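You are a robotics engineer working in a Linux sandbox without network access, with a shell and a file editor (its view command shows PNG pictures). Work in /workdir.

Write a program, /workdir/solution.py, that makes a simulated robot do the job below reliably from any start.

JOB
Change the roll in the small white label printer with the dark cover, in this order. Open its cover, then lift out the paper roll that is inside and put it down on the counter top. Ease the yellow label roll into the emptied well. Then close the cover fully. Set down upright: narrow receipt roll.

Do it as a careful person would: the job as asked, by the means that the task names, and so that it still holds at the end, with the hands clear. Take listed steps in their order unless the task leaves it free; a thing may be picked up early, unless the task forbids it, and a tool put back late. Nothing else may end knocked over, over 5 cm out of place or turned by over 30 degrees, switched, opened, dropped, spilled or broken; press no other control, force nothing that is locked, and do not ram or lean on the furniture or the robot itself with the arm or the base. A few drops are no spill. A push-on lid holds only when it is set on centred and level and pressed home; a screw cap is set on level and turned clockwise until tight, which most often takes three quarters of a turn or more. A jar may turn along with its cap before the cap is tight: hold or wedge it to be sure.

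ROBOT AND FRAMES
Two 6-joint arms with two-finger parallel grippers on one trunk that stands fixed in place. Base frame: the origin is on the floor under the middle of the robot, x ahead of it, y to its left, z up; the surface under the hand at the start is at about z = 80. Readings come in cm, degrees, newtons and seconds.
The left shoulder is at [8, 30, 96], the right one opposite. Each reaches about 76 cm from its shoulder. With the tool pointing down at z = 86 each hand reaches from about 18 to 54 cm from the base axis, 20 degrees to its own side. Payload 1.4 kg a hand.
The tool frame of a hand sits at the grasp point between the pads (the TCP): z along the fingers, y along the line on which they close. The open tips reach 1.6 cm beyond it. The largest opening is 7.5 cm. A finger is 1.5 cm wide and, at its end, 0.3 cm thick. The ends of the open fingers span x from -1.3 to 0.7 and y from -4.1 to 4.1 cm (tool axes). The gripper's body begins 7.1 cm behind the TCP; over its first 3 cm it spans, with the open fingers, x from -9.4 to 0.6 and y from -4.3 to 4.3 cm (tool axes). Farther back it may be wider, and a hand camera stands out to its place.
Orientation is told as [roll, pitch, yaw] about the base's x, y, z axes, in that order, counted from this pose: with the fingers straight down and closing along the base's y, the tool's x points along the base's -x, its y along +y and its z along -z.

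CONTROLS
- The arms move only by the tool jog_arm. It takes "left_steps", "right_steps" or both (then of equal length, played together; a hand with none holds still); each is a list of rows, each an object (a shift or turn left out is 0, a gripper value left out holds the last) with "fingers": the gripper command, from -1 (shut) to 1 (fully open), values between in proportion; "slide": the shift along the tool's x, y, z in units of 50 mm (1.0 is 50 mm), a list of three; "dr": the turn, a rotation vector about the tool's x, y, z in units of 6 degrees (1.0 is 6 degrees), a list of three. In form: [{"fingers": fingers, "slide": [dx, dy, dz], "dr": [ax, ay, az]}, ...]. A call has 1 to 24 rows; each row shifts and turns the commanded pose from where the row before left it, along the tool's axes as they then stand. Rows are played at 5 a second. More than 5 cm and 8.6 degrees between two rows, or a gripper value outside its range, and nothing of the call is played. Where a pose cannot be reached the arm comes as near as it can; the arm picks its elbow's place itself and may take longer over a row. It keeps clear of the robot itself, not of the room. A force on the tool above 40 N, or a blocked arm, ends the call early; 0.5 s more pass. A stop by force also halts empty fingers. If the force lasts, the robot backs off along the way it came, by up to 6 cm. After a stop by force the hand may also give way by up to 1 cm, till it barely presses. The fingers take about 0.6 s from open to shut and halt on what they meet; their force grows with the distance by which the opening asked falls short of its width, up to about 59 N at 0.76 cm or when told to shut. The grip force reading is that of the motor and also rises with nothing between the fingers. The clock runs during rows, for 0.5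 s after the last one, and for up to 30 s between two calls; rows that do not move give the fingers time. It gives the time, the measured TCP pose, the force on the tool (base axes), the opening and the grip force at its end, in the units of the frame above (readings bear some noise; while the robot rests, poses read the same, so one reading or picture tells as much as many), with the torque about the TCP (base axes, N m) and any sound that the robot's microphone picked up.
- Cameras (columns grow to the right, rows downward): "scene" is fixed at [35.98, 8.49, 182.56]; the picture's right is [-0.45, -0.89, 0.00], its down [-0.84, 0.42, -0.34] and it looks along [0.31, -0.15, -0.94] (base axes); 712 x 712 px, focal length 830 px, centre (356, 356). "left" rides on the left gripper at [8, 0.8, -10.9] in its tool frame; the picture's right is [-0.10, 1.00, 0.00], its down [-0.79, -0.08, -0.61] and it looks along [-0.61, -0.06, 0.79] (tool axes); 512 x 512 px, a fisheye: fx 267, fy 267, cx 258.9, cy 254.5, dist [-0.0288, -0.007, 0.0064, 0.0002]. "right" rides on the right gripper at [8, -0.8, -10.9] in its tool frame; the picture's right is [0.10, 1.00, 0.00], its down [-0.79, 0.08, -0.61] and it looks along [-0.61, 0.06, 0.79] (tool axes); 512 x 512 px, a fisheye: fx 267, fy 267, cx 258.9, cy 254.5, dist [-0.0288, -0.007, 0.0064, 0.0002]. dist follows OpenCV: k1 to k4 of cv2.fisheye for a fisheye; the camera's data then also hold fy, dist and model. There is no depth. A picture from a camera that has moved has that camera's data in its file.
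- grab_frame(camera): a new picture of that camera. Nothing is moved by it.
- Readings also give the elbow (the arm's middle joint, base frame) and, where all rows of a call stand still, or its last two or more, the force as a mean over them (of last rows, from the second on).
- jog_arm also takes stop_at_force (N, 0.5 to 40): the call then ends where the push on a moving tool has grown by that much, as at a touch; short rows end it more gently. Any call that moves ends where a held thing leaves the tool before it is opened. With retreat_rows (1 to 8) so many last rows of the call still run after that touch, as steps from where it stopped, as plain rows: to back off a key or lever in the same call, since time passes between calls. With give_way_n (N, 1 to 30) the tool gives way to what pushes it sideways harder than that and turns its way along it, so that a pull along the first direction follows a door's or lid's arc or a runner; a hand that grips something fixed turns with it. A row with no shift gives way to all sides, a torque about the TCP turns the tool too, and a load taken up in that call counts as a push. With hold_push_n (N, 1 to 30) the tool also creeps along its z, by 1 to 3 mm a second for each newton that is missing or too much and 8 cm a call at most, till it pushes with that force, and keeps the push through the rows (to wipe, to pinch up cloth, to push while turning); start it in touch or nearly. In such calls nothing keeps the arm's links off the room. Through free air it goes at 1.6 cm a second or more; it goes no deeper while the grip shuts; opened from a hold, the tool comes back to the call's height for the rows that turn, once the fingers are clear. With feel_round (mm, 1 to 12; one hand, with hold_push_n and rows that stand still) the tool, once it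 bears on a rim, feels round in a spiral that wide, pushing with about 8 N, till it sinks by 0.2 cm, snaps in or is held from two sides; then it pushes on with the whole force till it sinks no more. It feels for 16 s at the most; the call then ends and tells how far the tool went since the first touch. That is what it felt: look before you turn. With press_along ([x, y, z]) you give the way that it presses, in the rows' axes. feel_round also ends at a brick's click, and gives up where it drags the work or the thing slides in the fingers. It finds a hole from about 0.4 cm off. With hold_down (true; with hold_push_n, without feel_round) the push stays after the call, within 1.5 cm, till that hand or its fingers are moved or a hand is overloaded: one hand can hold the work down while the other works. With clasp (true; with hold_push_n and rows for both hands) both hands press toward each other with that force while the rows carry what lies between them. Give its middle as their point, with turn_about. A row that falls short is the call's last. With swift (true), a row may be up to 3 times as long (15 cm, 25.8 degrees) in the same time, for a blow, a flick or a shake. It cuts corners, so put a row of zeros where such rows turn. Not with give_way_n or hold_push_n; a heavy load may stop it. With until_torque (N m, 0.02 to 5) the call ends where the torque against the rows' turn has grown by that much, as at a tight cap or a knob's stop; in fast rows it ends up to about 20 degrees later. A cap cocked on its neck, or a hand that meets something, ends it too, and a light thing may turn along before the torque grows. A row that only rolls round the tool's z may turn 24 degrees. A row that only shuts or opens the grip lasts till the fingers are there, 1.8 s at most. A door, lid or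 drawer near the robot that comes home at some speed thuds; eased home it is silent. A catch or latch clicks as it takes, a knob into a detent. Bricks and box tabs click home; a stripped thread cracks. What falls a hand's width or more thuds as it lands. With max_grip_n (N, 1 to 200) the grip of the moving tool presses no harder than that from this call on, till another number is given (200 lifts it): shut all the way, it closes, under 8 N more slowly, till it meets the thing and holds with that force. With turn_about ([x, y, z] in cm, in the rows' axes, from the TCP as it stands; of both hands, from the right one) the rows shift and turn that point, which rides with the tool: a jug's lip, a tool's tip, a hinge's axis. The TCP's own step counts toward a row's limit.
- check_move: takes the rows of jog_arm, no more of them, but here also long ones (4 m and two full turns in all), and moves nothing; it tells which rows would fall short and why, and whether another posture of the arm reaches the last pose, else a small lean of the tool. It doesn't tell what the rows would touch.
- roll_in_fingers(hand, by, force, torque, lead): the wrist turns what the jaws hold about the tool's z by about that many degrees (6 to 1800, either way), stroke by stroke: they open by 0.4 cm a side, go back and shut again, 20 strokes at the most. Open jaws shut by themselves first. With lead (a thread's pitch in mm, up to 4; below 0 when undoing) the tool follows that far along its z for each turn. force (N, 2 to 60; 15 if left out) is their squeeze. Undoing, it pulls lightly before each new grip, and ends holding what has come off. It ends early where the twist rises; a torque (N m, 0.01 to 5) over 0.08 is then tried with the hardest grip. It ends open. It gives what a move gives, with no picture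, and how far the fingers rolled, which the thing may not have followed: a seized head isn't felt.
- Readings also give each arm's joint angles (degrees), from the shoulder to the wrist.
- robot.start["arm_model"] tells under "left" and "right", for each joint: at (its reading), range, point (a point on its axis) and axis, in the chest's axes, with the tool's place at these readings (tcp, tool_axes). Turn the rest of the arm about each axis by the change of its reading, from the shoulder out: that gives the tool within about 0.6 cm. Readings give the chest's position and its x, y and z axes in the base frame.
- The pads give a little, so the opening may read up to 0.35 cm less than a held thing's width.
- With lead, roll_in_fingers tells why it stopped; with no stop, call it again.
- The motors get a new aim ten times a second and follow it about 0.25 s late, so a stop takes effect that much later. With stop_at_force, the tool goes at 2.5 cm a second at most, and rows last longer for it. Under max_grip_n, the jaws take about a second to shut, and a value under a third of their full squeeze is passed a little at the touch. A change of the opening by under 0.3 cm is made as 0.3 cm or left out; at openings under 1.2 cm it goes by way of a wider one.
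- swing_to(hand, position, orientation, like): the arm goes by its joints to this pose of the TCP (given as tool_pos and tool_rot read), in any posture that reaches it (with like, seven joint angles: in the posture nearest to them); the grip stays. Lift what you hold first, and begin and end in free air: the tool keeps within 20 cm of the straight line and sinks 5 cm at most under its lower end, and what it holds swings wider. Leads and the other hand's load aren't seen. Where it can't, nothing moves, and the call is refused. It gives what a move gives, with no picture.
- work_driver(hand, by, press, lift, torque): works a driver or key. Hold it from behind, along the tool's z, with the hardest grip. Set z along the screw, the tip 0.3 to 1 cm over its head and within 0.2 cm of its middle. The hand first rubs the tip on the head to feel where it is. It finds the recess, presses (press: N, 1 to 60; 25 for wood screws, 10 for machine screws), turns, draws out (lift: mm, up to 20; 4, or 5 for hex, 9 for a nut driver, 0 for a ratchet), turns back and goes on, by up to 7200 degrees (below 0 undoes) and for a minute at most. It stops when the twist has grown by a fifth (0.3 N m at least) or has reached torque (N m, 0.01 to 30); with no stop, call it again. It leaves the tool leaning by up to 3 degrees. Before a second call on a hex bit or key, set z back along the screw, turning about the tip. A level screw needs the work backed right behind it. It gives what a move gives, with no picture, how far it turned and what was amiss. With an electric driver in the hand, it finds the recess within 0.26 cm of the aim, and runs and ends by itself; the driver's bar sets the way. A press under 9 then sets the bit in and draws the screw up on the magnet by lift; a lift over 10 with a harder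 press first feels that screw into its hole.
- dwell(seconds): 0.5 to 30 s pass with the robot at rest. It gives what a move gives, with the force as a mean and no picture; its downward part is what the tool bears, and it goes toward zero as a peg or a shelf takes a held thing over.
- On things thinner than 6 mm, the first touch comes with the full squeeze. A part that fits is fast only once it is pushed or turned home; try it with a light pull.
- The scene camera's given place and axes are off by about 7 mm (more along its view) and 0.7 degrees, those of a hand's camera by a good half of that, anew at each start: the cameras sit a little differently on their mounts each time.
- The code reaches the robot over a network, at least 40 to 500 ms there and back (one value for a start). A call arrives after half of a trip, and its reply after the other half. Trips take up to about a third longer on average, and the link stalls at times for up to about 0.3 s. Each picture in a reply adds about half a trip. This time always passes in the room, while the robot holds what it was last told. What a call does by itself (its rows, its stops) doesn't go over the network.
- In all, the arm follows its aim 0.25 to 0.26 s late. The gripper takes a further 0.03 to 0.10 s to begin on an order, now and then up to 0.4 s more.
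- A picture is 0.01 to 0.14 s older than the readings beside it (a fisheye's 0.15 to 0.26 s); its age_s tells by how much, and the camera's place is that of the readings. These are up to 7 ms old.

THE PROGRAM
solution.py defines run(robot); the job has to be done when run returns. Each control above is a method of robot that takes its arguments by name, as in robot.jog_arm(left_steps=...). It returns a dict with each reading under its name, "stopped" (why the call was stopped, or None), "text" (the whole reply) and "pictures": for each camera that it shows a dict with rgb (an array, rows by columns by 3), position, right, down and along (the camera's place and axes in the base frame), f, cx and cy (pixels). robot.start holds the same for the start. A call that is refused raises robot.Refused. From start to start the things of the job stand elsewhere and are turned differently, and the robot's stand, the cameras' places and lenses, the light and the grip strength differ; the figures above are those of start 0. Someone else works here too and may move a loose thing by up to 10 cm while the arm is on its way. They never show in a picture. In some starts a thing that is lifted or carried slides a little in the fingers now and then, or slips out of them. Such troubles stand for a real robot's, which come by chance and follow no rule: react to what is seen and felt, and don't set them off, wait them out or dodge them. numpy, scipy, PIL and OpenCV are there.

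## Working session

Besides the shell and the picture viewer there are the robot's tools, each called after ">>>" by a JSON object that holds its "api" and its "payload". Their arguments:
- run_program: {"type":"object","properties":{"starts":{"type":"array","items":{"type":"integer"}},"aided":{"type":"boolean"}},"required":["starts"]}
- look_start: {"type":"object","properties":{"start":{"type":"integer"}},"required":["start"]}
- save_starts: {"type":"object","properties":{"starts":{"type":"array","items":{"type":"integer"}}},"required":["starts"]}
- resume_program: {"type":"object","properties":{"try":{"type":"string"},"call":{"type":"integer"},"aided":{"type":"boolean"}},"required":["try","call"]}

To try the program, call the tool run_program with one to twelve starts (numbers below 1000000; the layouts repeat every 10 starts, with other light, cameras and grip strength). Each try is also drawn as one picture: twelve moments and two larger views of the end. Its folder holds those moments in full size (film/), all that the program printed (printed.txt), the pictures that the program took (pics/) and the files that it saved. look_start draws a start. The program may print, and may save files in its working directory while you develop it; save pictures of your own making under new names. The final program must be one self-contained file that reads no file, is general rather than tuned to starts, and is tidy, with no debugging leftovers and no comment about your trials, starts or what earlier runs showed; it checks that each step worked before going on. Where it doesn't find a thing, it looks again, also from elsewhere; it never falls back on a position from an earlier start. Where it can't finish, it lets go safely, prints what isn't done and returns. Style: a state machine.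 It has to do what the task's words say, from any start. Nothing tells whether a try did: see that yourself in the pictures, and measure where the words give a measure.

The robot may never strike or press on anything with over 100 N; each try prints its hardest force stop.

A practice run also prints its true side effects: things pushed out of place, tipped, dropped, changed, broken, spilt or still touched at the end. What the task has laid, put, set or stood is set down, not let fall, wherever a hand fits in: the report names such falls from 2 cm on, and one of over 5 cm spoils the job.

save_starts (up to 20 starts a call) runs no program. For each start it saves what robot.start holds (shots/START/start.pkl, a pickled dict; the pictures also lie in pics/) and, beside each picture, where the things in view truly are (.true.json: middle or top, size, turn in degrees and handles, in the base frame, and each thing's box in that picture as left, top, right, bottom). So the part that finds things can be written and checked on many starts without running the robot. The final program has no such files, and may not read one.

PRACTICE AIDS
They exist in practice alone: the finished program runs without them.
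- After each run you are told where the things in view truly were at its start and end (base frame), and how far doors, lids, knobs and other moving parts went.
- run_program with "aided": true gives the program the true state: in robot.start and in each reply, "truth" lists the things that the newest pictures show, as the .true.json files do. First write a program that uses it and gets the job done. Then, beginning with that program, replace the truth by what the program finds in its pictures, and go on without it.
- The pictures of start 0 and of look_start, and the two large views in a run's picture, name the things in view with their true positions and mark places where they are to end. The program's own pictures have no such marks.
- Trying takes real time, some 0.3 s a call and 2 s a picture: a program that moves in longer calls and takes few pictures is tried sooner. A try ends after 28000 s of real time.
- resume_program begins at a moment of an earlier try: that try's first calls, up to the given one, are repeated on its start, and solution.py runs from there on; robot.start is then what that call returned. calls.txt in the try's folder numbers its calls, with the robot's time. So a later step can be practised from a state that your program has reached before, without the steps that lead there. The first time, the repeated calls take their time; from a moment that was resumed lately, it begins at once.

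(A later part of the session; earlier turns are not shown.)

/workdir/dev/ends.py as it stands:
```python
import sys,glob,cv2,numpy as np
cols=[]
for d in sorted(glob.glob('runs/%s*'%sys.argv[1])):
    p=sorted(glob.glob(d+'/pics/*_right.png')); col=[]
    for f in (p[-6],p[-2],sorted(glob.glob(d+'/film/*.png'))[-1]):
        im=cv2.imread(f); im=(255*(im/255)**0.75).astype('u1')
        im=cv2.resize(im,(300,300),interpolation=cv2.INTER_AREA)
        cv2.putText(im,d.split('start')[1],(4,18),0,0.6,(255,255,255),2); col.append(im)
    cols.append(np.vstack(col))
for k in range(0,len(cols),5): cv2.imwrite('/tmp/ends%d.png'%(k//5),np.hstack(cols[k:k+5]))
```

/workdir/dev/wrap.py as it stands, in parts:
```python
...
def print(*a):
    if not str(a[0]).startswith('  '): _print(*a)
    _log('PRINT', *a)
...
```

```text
truly, at the start (base frame, cm): label printer lid middle [60.6, -25.6, 92.2], turned to -0.0 degrees (shut 0.0, open 79.0); narrow receipt roll middle [62.0, -25.6, 88.2], turned 90.0 degrees; sales counter top top [54.5, 15.0, 80.0], turned -90.0 degrees; yellow label roll middle [46.4, -19.1, 82.2], turned -130.0 degrees; label printer well top [62.0, -25.6, 86.0], turned -90.0 degrees; bundle of void invoices middle [33.5, 27.0, 80.3], turned -90.0 degrees; label printer print key middle [55.8, -36.4, 91.7], slid to -0.0 (shut 0.0, open 0.4); label printer middle [62.0, -30.0, 85.5], turned -90.0 degrees; banknote counter start key middle [59.3, 42.6, 95.7], slid to -0.0 (shut 0.0, open 0.4); wad of banknotes middle [32.5, 53.0, 80.5], turned -90.0 degrees; label printer power switch middle [67.5, -37.9, 91.5], turned to -7.0 degrees (shut -7.0, open 7.0); uv note checker middle [66.8, 25.0, 87.0], turned -90.0 degrees; receipt printer print key middle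 [62.3, -7.9, 89.7], slid to -0.0 (shut 0.0, open 0.4); uv note checker power switch middle [69.7, 18.0, 94.5], turned to -7.0 degrees (shut -7.0, open 7.0); banknote counter middle [67.5, 53.0, 90.5], turned -90.0 degrees; banknote counter power switch middle [75.0, 41.1, 95.5], turned to -7.0 degrees (shut -7.0, open 7.0)
truly, at the end (base frame, cm): label printer lid middle [60.6, -25.5, 92.2], turned to -0.0 degrees (shut 0.0, open 79.0); narrow receipt roll middle [42.5, 0.5, 82.2], turned 143.0 degrees; sales counter top top [54.5, 15.0, 80.0], turned -90.0 degrees; yellow label roll middle [59.7, -24.0, 88.2], turned -143.0 degrees; label printer well top [62.0, -25.5, 86.0], turned -90.0 degrees; bundle of void invoices middle [33.5, 27.0, 80.3], turned -90.0 degrees; receipt printer print key middle [62.3, -7.9, 89.7], slid to -0.0 (shut 0.0, open 0.4); banknote counter start key middle [59.3, 42.6, 95.7], slid to -0.0 (shut 0.0, open 0.4); receipt printer lid middle [66.1, 1.9, 90.2], turned to -0.0 degrees (shut 0.0, open 79.0); wad of banknotes middle [32.5, 53.0, 80.5], turned -90.0 degrees; receipt printer middle [67.5, -2.0, 84.5], turned -90.0 degrees; uv note checker middle [66.8, 25.0, 87.0], turned -90.0 degrees; uv note checker power switch middle [69.7, 18.0, 94.5], turned to -7.0 degrees (shut -7.0, open 7.0); receipt printer power switch middle [72.0, -9.4, 89.5], turned to -7.0 degrees (shut -7.0, open 7.0); banknote counter middle [67.5, 53.0, 90.5], turned -90.0 degrees; banknote counter power switch middle [75.0, 41.1, 95.5], turned to -7.0 degrees (shut -7.0, open 7.0)
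truly, parts that move: label printer lid turns from 0 (shut) to 79 (open) degrees: -0 at the start, -0 to 83.4 on the way, -0 at the end; label printer print key slides from 0 (shut) to 4 (open) mm: -0 at the start, -0 to -0 on the way, -0 at the end; banknote counter start key slides from 0 (shut) to 4 (open) mm: -0 at the start, -0 to -0 on the way, -0 at the end; label printer power switch turns from -7 (shut) to 7 (open) degrees: -7 at the start, -7 to -7 on the way, -7 at the end; receipt printer print key slides from 0 (shut) to 4 (open) mm: -0 at the start, -0 to -0 on the way, -0 at the end; uv note checker power switch turns from -7 (shut) to 7 (open) degrees: -7 at the start, -7 to -7 on the way, -7 at the end; banknote counter power switch turns from -7 (shut) to 7 (open) degrees: -7 at the start, -7 to -7 on the way, -7 at the end; receipt printer power switch turns from -7 (shut) to 7 (open) degrees: -7 at the start, -7 to -7 on the way, -7 at the end
The roll is changed and the cover is shut.

start 41202: the program ran to its end; ended at 194 s after 112 calls; force stops 0; side effects: none; picture: runs/037_start41202/film.png
truly, at the start (base frame, cm): label printer lid middle [70.6, -10.6, 92.2], turned to -0.0 degrees (shut 0.0, open 79.0); narrow receipt roll middle [72.0, -10.6, 88.2], turned 90.0 degrees; sales counter top top [64.5, 30.0, 80.0], turned -90.0 degrees; yellow label roll middle [42.8, -16.3, 82.2], turned -121.0 degrees; bundle of void invoices middle [43.5, 42.0, 80.3], turned -90.0 degrees; fresh ribbon cassette middle [40.5, -54.0, 81.4], turned -90.0 degrees; label printer print key middle [65.8, -21.4, 91.7], slid to -0.0 (shut 0.0, open 0.4); label printer middle [72.0, -15.0, 85.5], turned -90.0 degrees; sales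 counter third upper drawer middle [47.9, -3.5, 61.9], slid to 0.0 (shut 0.0, open 28.5); label printer power switch middle [77.5, -22.9, 91.5], turned to -7.0 degrees (shut -7.0, open 7.0); wad of banknotes middle [42.5, 68.0, 80.5], turned -90.0 degrees; receipt printer lid middle [76.1, 16.9, 90.2], turned to -0.0 degrees (shut 0.0, open 79.0); receipt printer print key middle [72.3, 7.1, 89.7], slid to -0.0 (shut 0.0, open 0.4); uv note checker power switch middle [79.7, 33.0, 94.5], turned to -7.0 degrees (shut -7.0, open 7.0); dot matrix invoice printer lid middle [75.8, -47.8, 95.0], turned to -0.0 degrees (shut 0.0, open 79.0); banknote counter start key middle [69.3, 57.6, 95.7], slid to -0.0 (shut 0.0, open 0.4)
truly, at the end (base frame, cm): label printer lid middle [70.6, -10.6, 92.2], turned to -0.0 degrees (shut 0.0, open 79.0); narrow receipt roll middle [55.2, -0.5, 82.2], turned 119.0 degrees; sales counter top top [64.5, 30.0, 80.0], turned -90.0 degrees; yellow label roll middle [72.5, -10.4, 88.2], turned -144.0 degrees; bundle of void invoices middle [43.5, 42.0, 80.3], turned -90.0 degrees; receipt printer print key middle [72.3, 7.1, 89.7], slid to -0.0 (shut 0.0, open 0.4); label printer print key middle [65.8, -21.4, 91.8], slid to -0.0 (shut 0.0, open 0.4); label printer middle [72.0, -15.0, 85.5], turned -90.0 degrees; receipt printer lid middle [76.1, 16.9, 90.2], turned to -0.0 degrees (shut 0.0, open 79.0); receipt printer power switch middle [82.0, 5.6, 89.5], turned to -7.0 degrees (shut -7.0, open 7.0); receipt printer middle [77.5, 13.0, 84.5], turned -90.0 degrees; label printer power switch middle [77.5, -22.9, 91.5], turned to -7.0 degrees (shut -7.0, open 7.0); sales counter third upper drawer middle [47.9, -3.5, 61.9], slid to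 0.0 (shut 0.0, open 28.5); wad of banknotes middle [42.5, 68.0, 80.5], turned -90.0 degrees; uv note checker power switch middle [79.7, 33.0, 94.5], turned to -7.0 degrees (shut -7.0, open 7.0); banknote counter start key middle [69.3, 57.6, 95.7], slid to -0.0 (shut 0.0, open 0.4)
truly, parts that move: label printer lid turns from 0 (shut) to 79 (open) degrees: -0 at the start, -0 to 82.9 on the way, -0 at the end; label printer print key slides from 0 (shut) to 4 (open) mm: -0 at the start, -0 to -0 on the way, -0 at the end; sales counter third upper drawer slides from 0 (shut) to 285 (open) mm: 0 at the start, 0 to 0 on the way, 0 at the end; label printer power switch turns from -7 (shut) to 7 (open) degrees: -7 at the start, -7 to -7 on the way, -7 at the end; receipt printer lid turns from 0 (shut) to 79 (open) degrees: -0 at the start, -0 to -0 on the way, -0 at the end; receipt printer print key slides from 0 (shut) to 4 (open) mm: -0 at the start, -0 to -0 on the way, -0 at the end; uv note checker power switch turns from -7 (shut) to 7 (open) degrees: -7 at the start, -7 to -7 on the way, -7 at the end; dot matrix invoice printer lid turns from 0 (shut) to 79 (open) degrees: -0 at the start, -0 to -0 on the way, -0 at the end
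The roll is changed and the cover is shut.

start 58366: the program ran to its end; ended at 165 s after 100 calls; force stops 0; side effects: none; picture: runs/037_start58366/film.png
truly, at the start (base frame, cm): label printer lid middle [60.6, -20.6, 92.2], turned to -0.0 degrees (shut 0.0, open 79.0); narrow receipt roll middle [62.0, -20.6, 88.2], turned 90.0 degrees; sales counter top top [54.5, 20.0, 80.0], turned -90.0 degrees; yellow label roll middle [45.2, -36.9, 82.2], turned -126.0 degrees; label printer well top [62.0, -20.6, 86.0], turned -90.0 degrees; bundle of void invoices middle [33.5, 32.0, 80.3], turned -90.0 degrees; label printer print key middle [55.8, -31.4, 91.7], slid to -0.0 (shut 0.0, open 0.4); label printer middle [62.0, -25.0, 85.5], turned -90.0 degrees; banknote counter start key middle [59.3, 47.6, 95.7], slid to -0.0 (shut 0.0, open 0.4); label printer power switch middle [67.5, -32.9, 91.5], turned to -7.0 degrees (shut -7.0, open 7.0); wad of banknotes middle [32.5, 58.0, 80.5], turned -90.0 degrees; uv note checker middle [66.8, 30.0, 87.0], turned -90.0 degrees; uv note checker power switch middle [69.7, 23.0, 94.5], turned to -7.0 degrees (shut -7.0, open 7.0); receipt printer lid middle [66.1, 6.9, 90.2], turned to -0.0 degrees (shut 0.0, open 79.0); receipt printer print key middle [62.3, -2.9, 89.7], slid to -0.0 (shut 0.0, open 0.4); fresh ribbon cassette middle [30.5, -64.0, 81.4], turned -90.0 degrees
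truly, at the end (base frame, cm): label printer lid middle [60.6, -20.6, 92.2], turned to -0.0 degrees (shut 0.0, open 79.0); narrow receipt roll middle [39.4, -20.3, 82.2], turned 103.0 degrees; sales counter top top [54.5, 20.0, 80.0], turned -90.0 degrees; label printer well top [62.0, -20.6, 86.0], turned -90.0 degrees; bundle of void invoices middle [33.5, 32.0, 80.3], turned -90.0 degrees; label printer print key middle [55.8, -31.4, 91.8], slid to -0.0 (shut 0.0, open 0.4); banknote counter start key middle [59.3, 47.6, 95.7], slid to -0.0 (shut 0.0, open 0.4); label printer middle [62.0, -25.0, 85.5], turned -90.0 degrees; wad of banknotes middle [32.5, 58.0, 80.5], turned -90.0 degrees; uv note checker middle [66.8, 30.0, 87.0], turned -90.0 degrees; receipt printer print key middle [62.3, -2.9, 89.7], slid to -0.0 (shut 0.0, open 0.4); uv note checker power switch middle [69.7, 23.0, 94.5], turned to -7.0 degrees (shut -7.0, open 7.0); label printer power switch middle [67.5, -32.9, 91.5], turned to -7.0 degrees (shut -7.0, open 7.0); receipt printer lid middle [66.1, 6.9, 90.2], turned to -0.0 degrees (shut 0.0, open 79.0); receipt printer power switch middle [72.0, -4.4, 89.5], turned to -7.0 degrees (shut -7.0, open 7.0); banknote counter power switch middle [75.0, 46.1, 95.5], turned to -7.0 degrees (shut -7.0, open 7.0)
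truly, parts that move: label printer lid turns from 0 (shut) to 79 (open) degrees: -0 at the start, -0 to 83.9 on the way, -0 at the end; label printer print key slides from 0 (shut) to 4 (open) mm: -0 at the start, -0 to -0 on the way, -0 at the end; banknote counter start key slides from 0 (shut) to 4 (open) mm: -0 at the start, -0 to -0 on the way, -0 at the end; label printer power switch turns from -7 (shut) to 7 (open) degrees: -7 at the start, -7 to -7 on the way, -7 at the end; uv note checker power switch turns from -7 (shut) to 7 (open) degrees: -7 at the start, -7 to -7 on the way, -7 at the end; receipt printer lid turns from 0 (shut) to 79 (open) degrees: -0 at the start, -0 to -0 on the way, -0 at the end; receipt printer print key slides from 0 (shut) to 4 (open) mm: -0 at the start, -0 to -0 on the way, -0 at the end; receipt printer power switch turns from -7 (shut) to 7 (open) degrees: -7 at the start, -7 to -7 on the way, -7 at the end
The roll is changed and the cover is shut.
```

```bash
cd /workdir; md5sum solution.py dev/main.py; python3 dev/ends.py 037_; python3 - <<'EOF'
import cv2,numpy as np,glob
ims=[cv2.imread('/tmp/ends%d.png'%k)[:600] for k in range(3)]
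im=np.hstack(ims); im=np.vstack([im[:,:1800],im[:,1800:]]); cv2.imwrite('/tmp/b.png',cv2.resize(im,None,fx=0.8,fy=0.8,interpolation=cv2.INTER_AREA))
p=sorted(glob.glob('runs/037_start37949/pics/*_right.png'))[-10:-4]; print(p)
cv2.imwrite('/tmp/a.png',np.vstack([np.hstack([(255*(cv2.imread(f)/255)**.75).astype('u1')[:330] for f in p[k:k+3]]) for k in (0,3)]))
EOF
sed -n 68,95p runs/037_start37949/calls.txt
```

```text
14e1ff8675eb5fac0169eb7a4d1e3734  solution.py
14e1ff8675eb5fac0169eb7a4d1e3734  dev/main.py
['runs/037_start37949/pics/078_right.png', 'runs/037_start37949/pics/083_right.png', 'runs/037_start37949/pics/086_right.png', 'runs/037_start37949/pics/089_right.png', 'runs/037_start37949/pics/100_right.png', 'runs/037_start37949/pics/103_right.png']
68 124.2 s jog_arm
69 126.0 s jog_arm
70 126.3 s grab_frame
71 128.2 s jog_arm
72 130.5 s jog_arm
73 132.5 s jog_arm
74 134.4 s jog_arm
75 136.0 s jog_arm
76 138.0 s jog_arm
77 139.4 s jog_arm
78 142.0 s jog_arm
79 142.3 s grab_frame
80 145.1 s jog_arm
81 145.3 s grab_frame
82 148.2 s jog_arm
83 151.0 s jog_arm
84 156.7 s jog_arm
85 161.3 s jog_arm
86 164.3 s jog_arm
87 164.6 s grab_frame
88 167.2 s jog_arm
89 167.5 s grab_frame
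90 169.2 s jog_arm
91 171.2 s jog_arm
92 173.0 s jog_arm
93 174.8 s jog_arm
94 176.6 s jog_arm
95 178.8 s jog_arm
```

View /tmp/a.png

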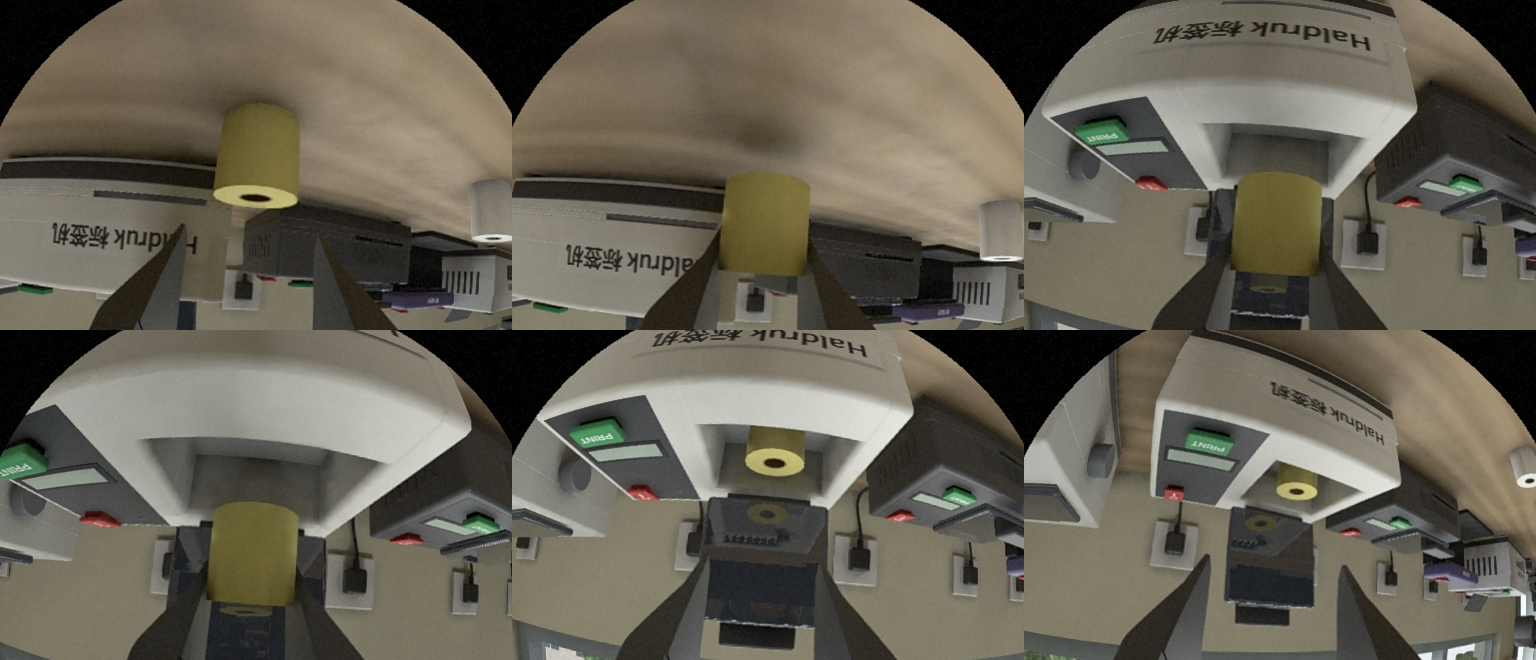

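View /tmp/b.png

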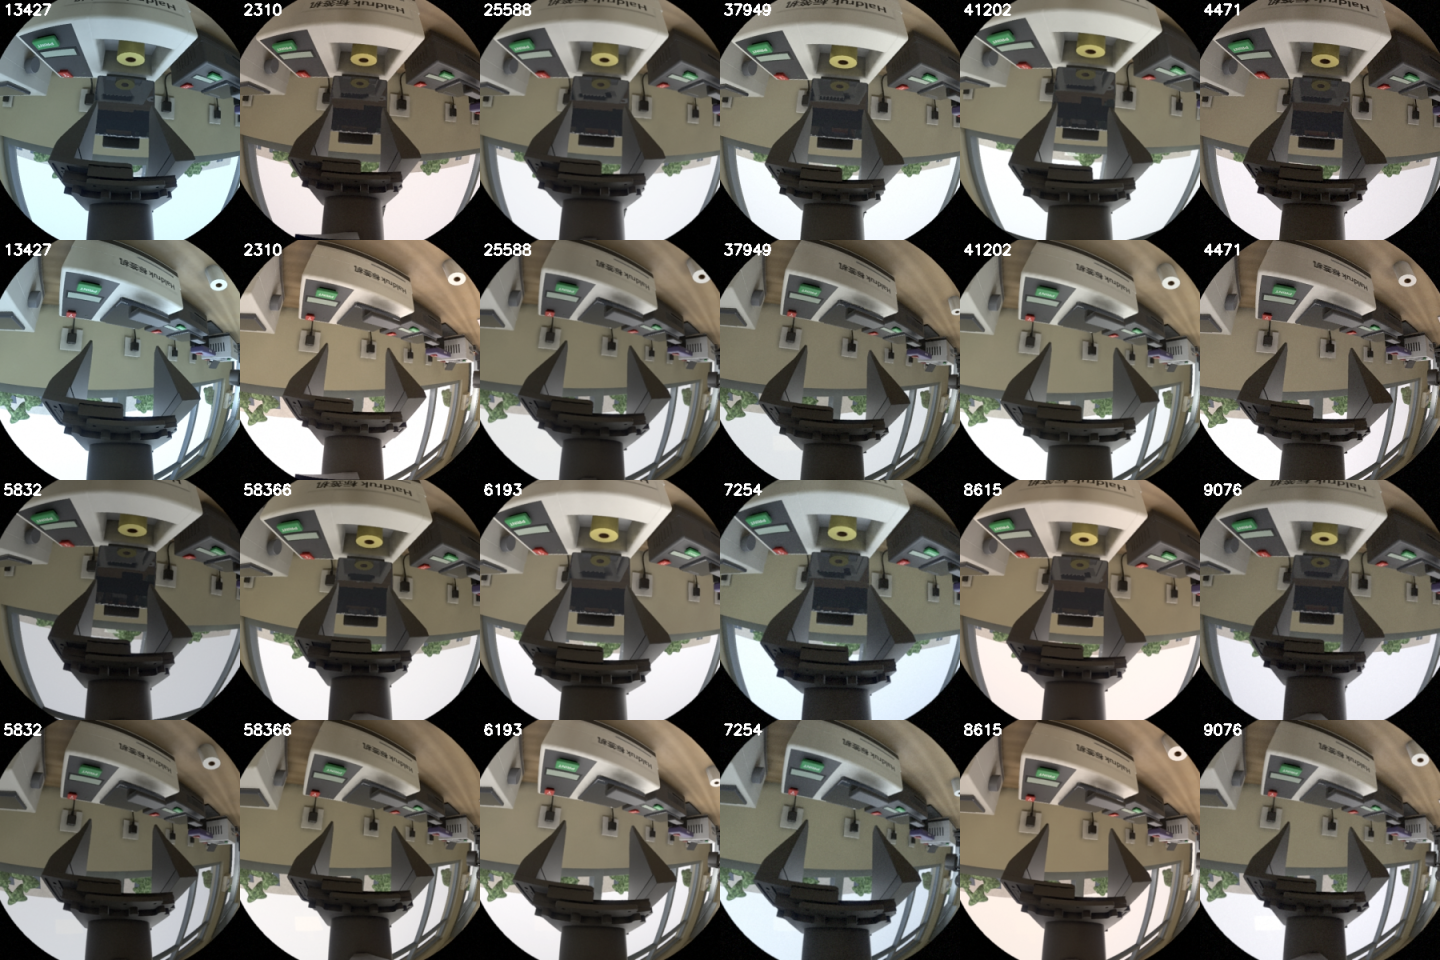

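View /workdir/runs/037_start5832/film.png

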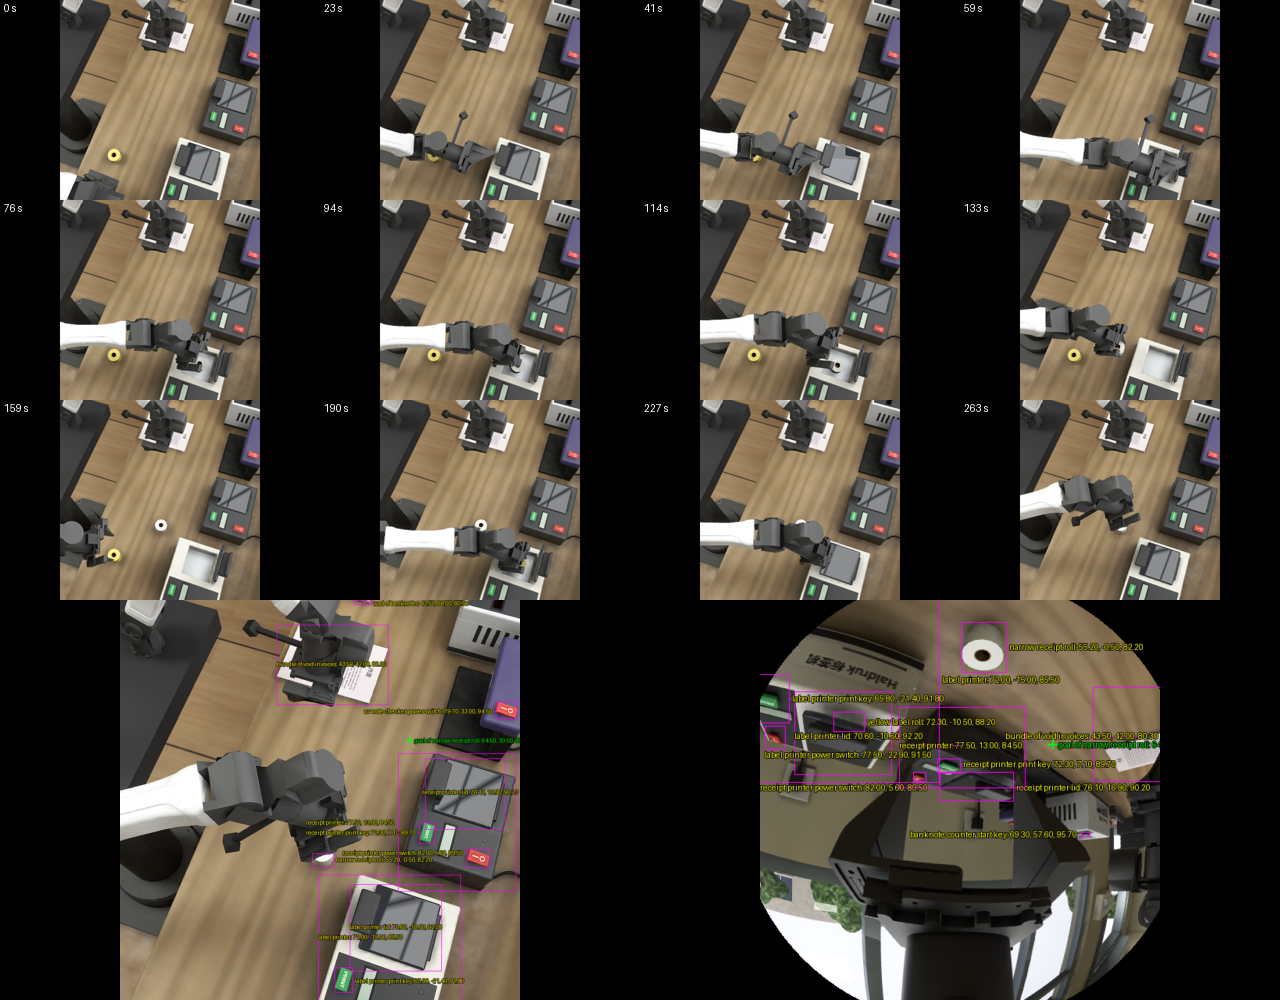

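```bash
cd /workdir; cmp solution.py runs/037_start5832/solution.py && cmp solution.py runs/036_start100/solution.py && echo "same file as tried"; grep -c "open(\|pickle\|truth" solution.py; tail -4 solution.py; python3 - <<'EOF'
import cv2,numpy as np,glob
p=sorted(glob.glob('runs/037_start5832/pics/*_right.png'))[9:15]; print(p)
cv2.imwrite('/tmp/a.png',np.vstack([np.hstack([(255*(cv2.imread(f)/255)**.75).astype('u1')[:300] for f in p[k:k+3]]) for k in (0,3)]))
EOF
```

```text
same file as tried
0


def run(robot):
    Job(robot).run()
['runs/037_start5832/pics/045_right.png', 'runs/037_start5832/pics/049_right.png', 'runs/037_start5832/pics/064_right.png', 'runs/037_start5832/pics/067_right.png', 'runs/037_start5832/pics/069_right.png', 'runs/037_start5832/pics/073_right.png']
```

View /tmp/a.png

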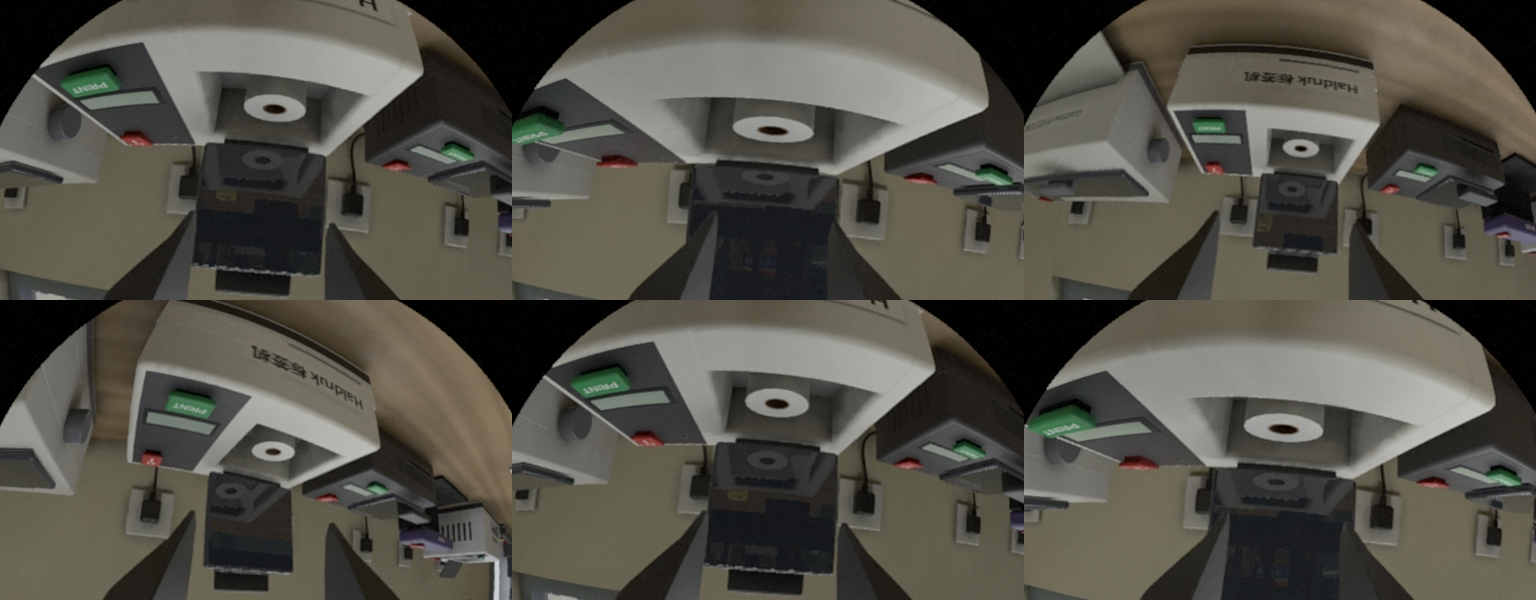

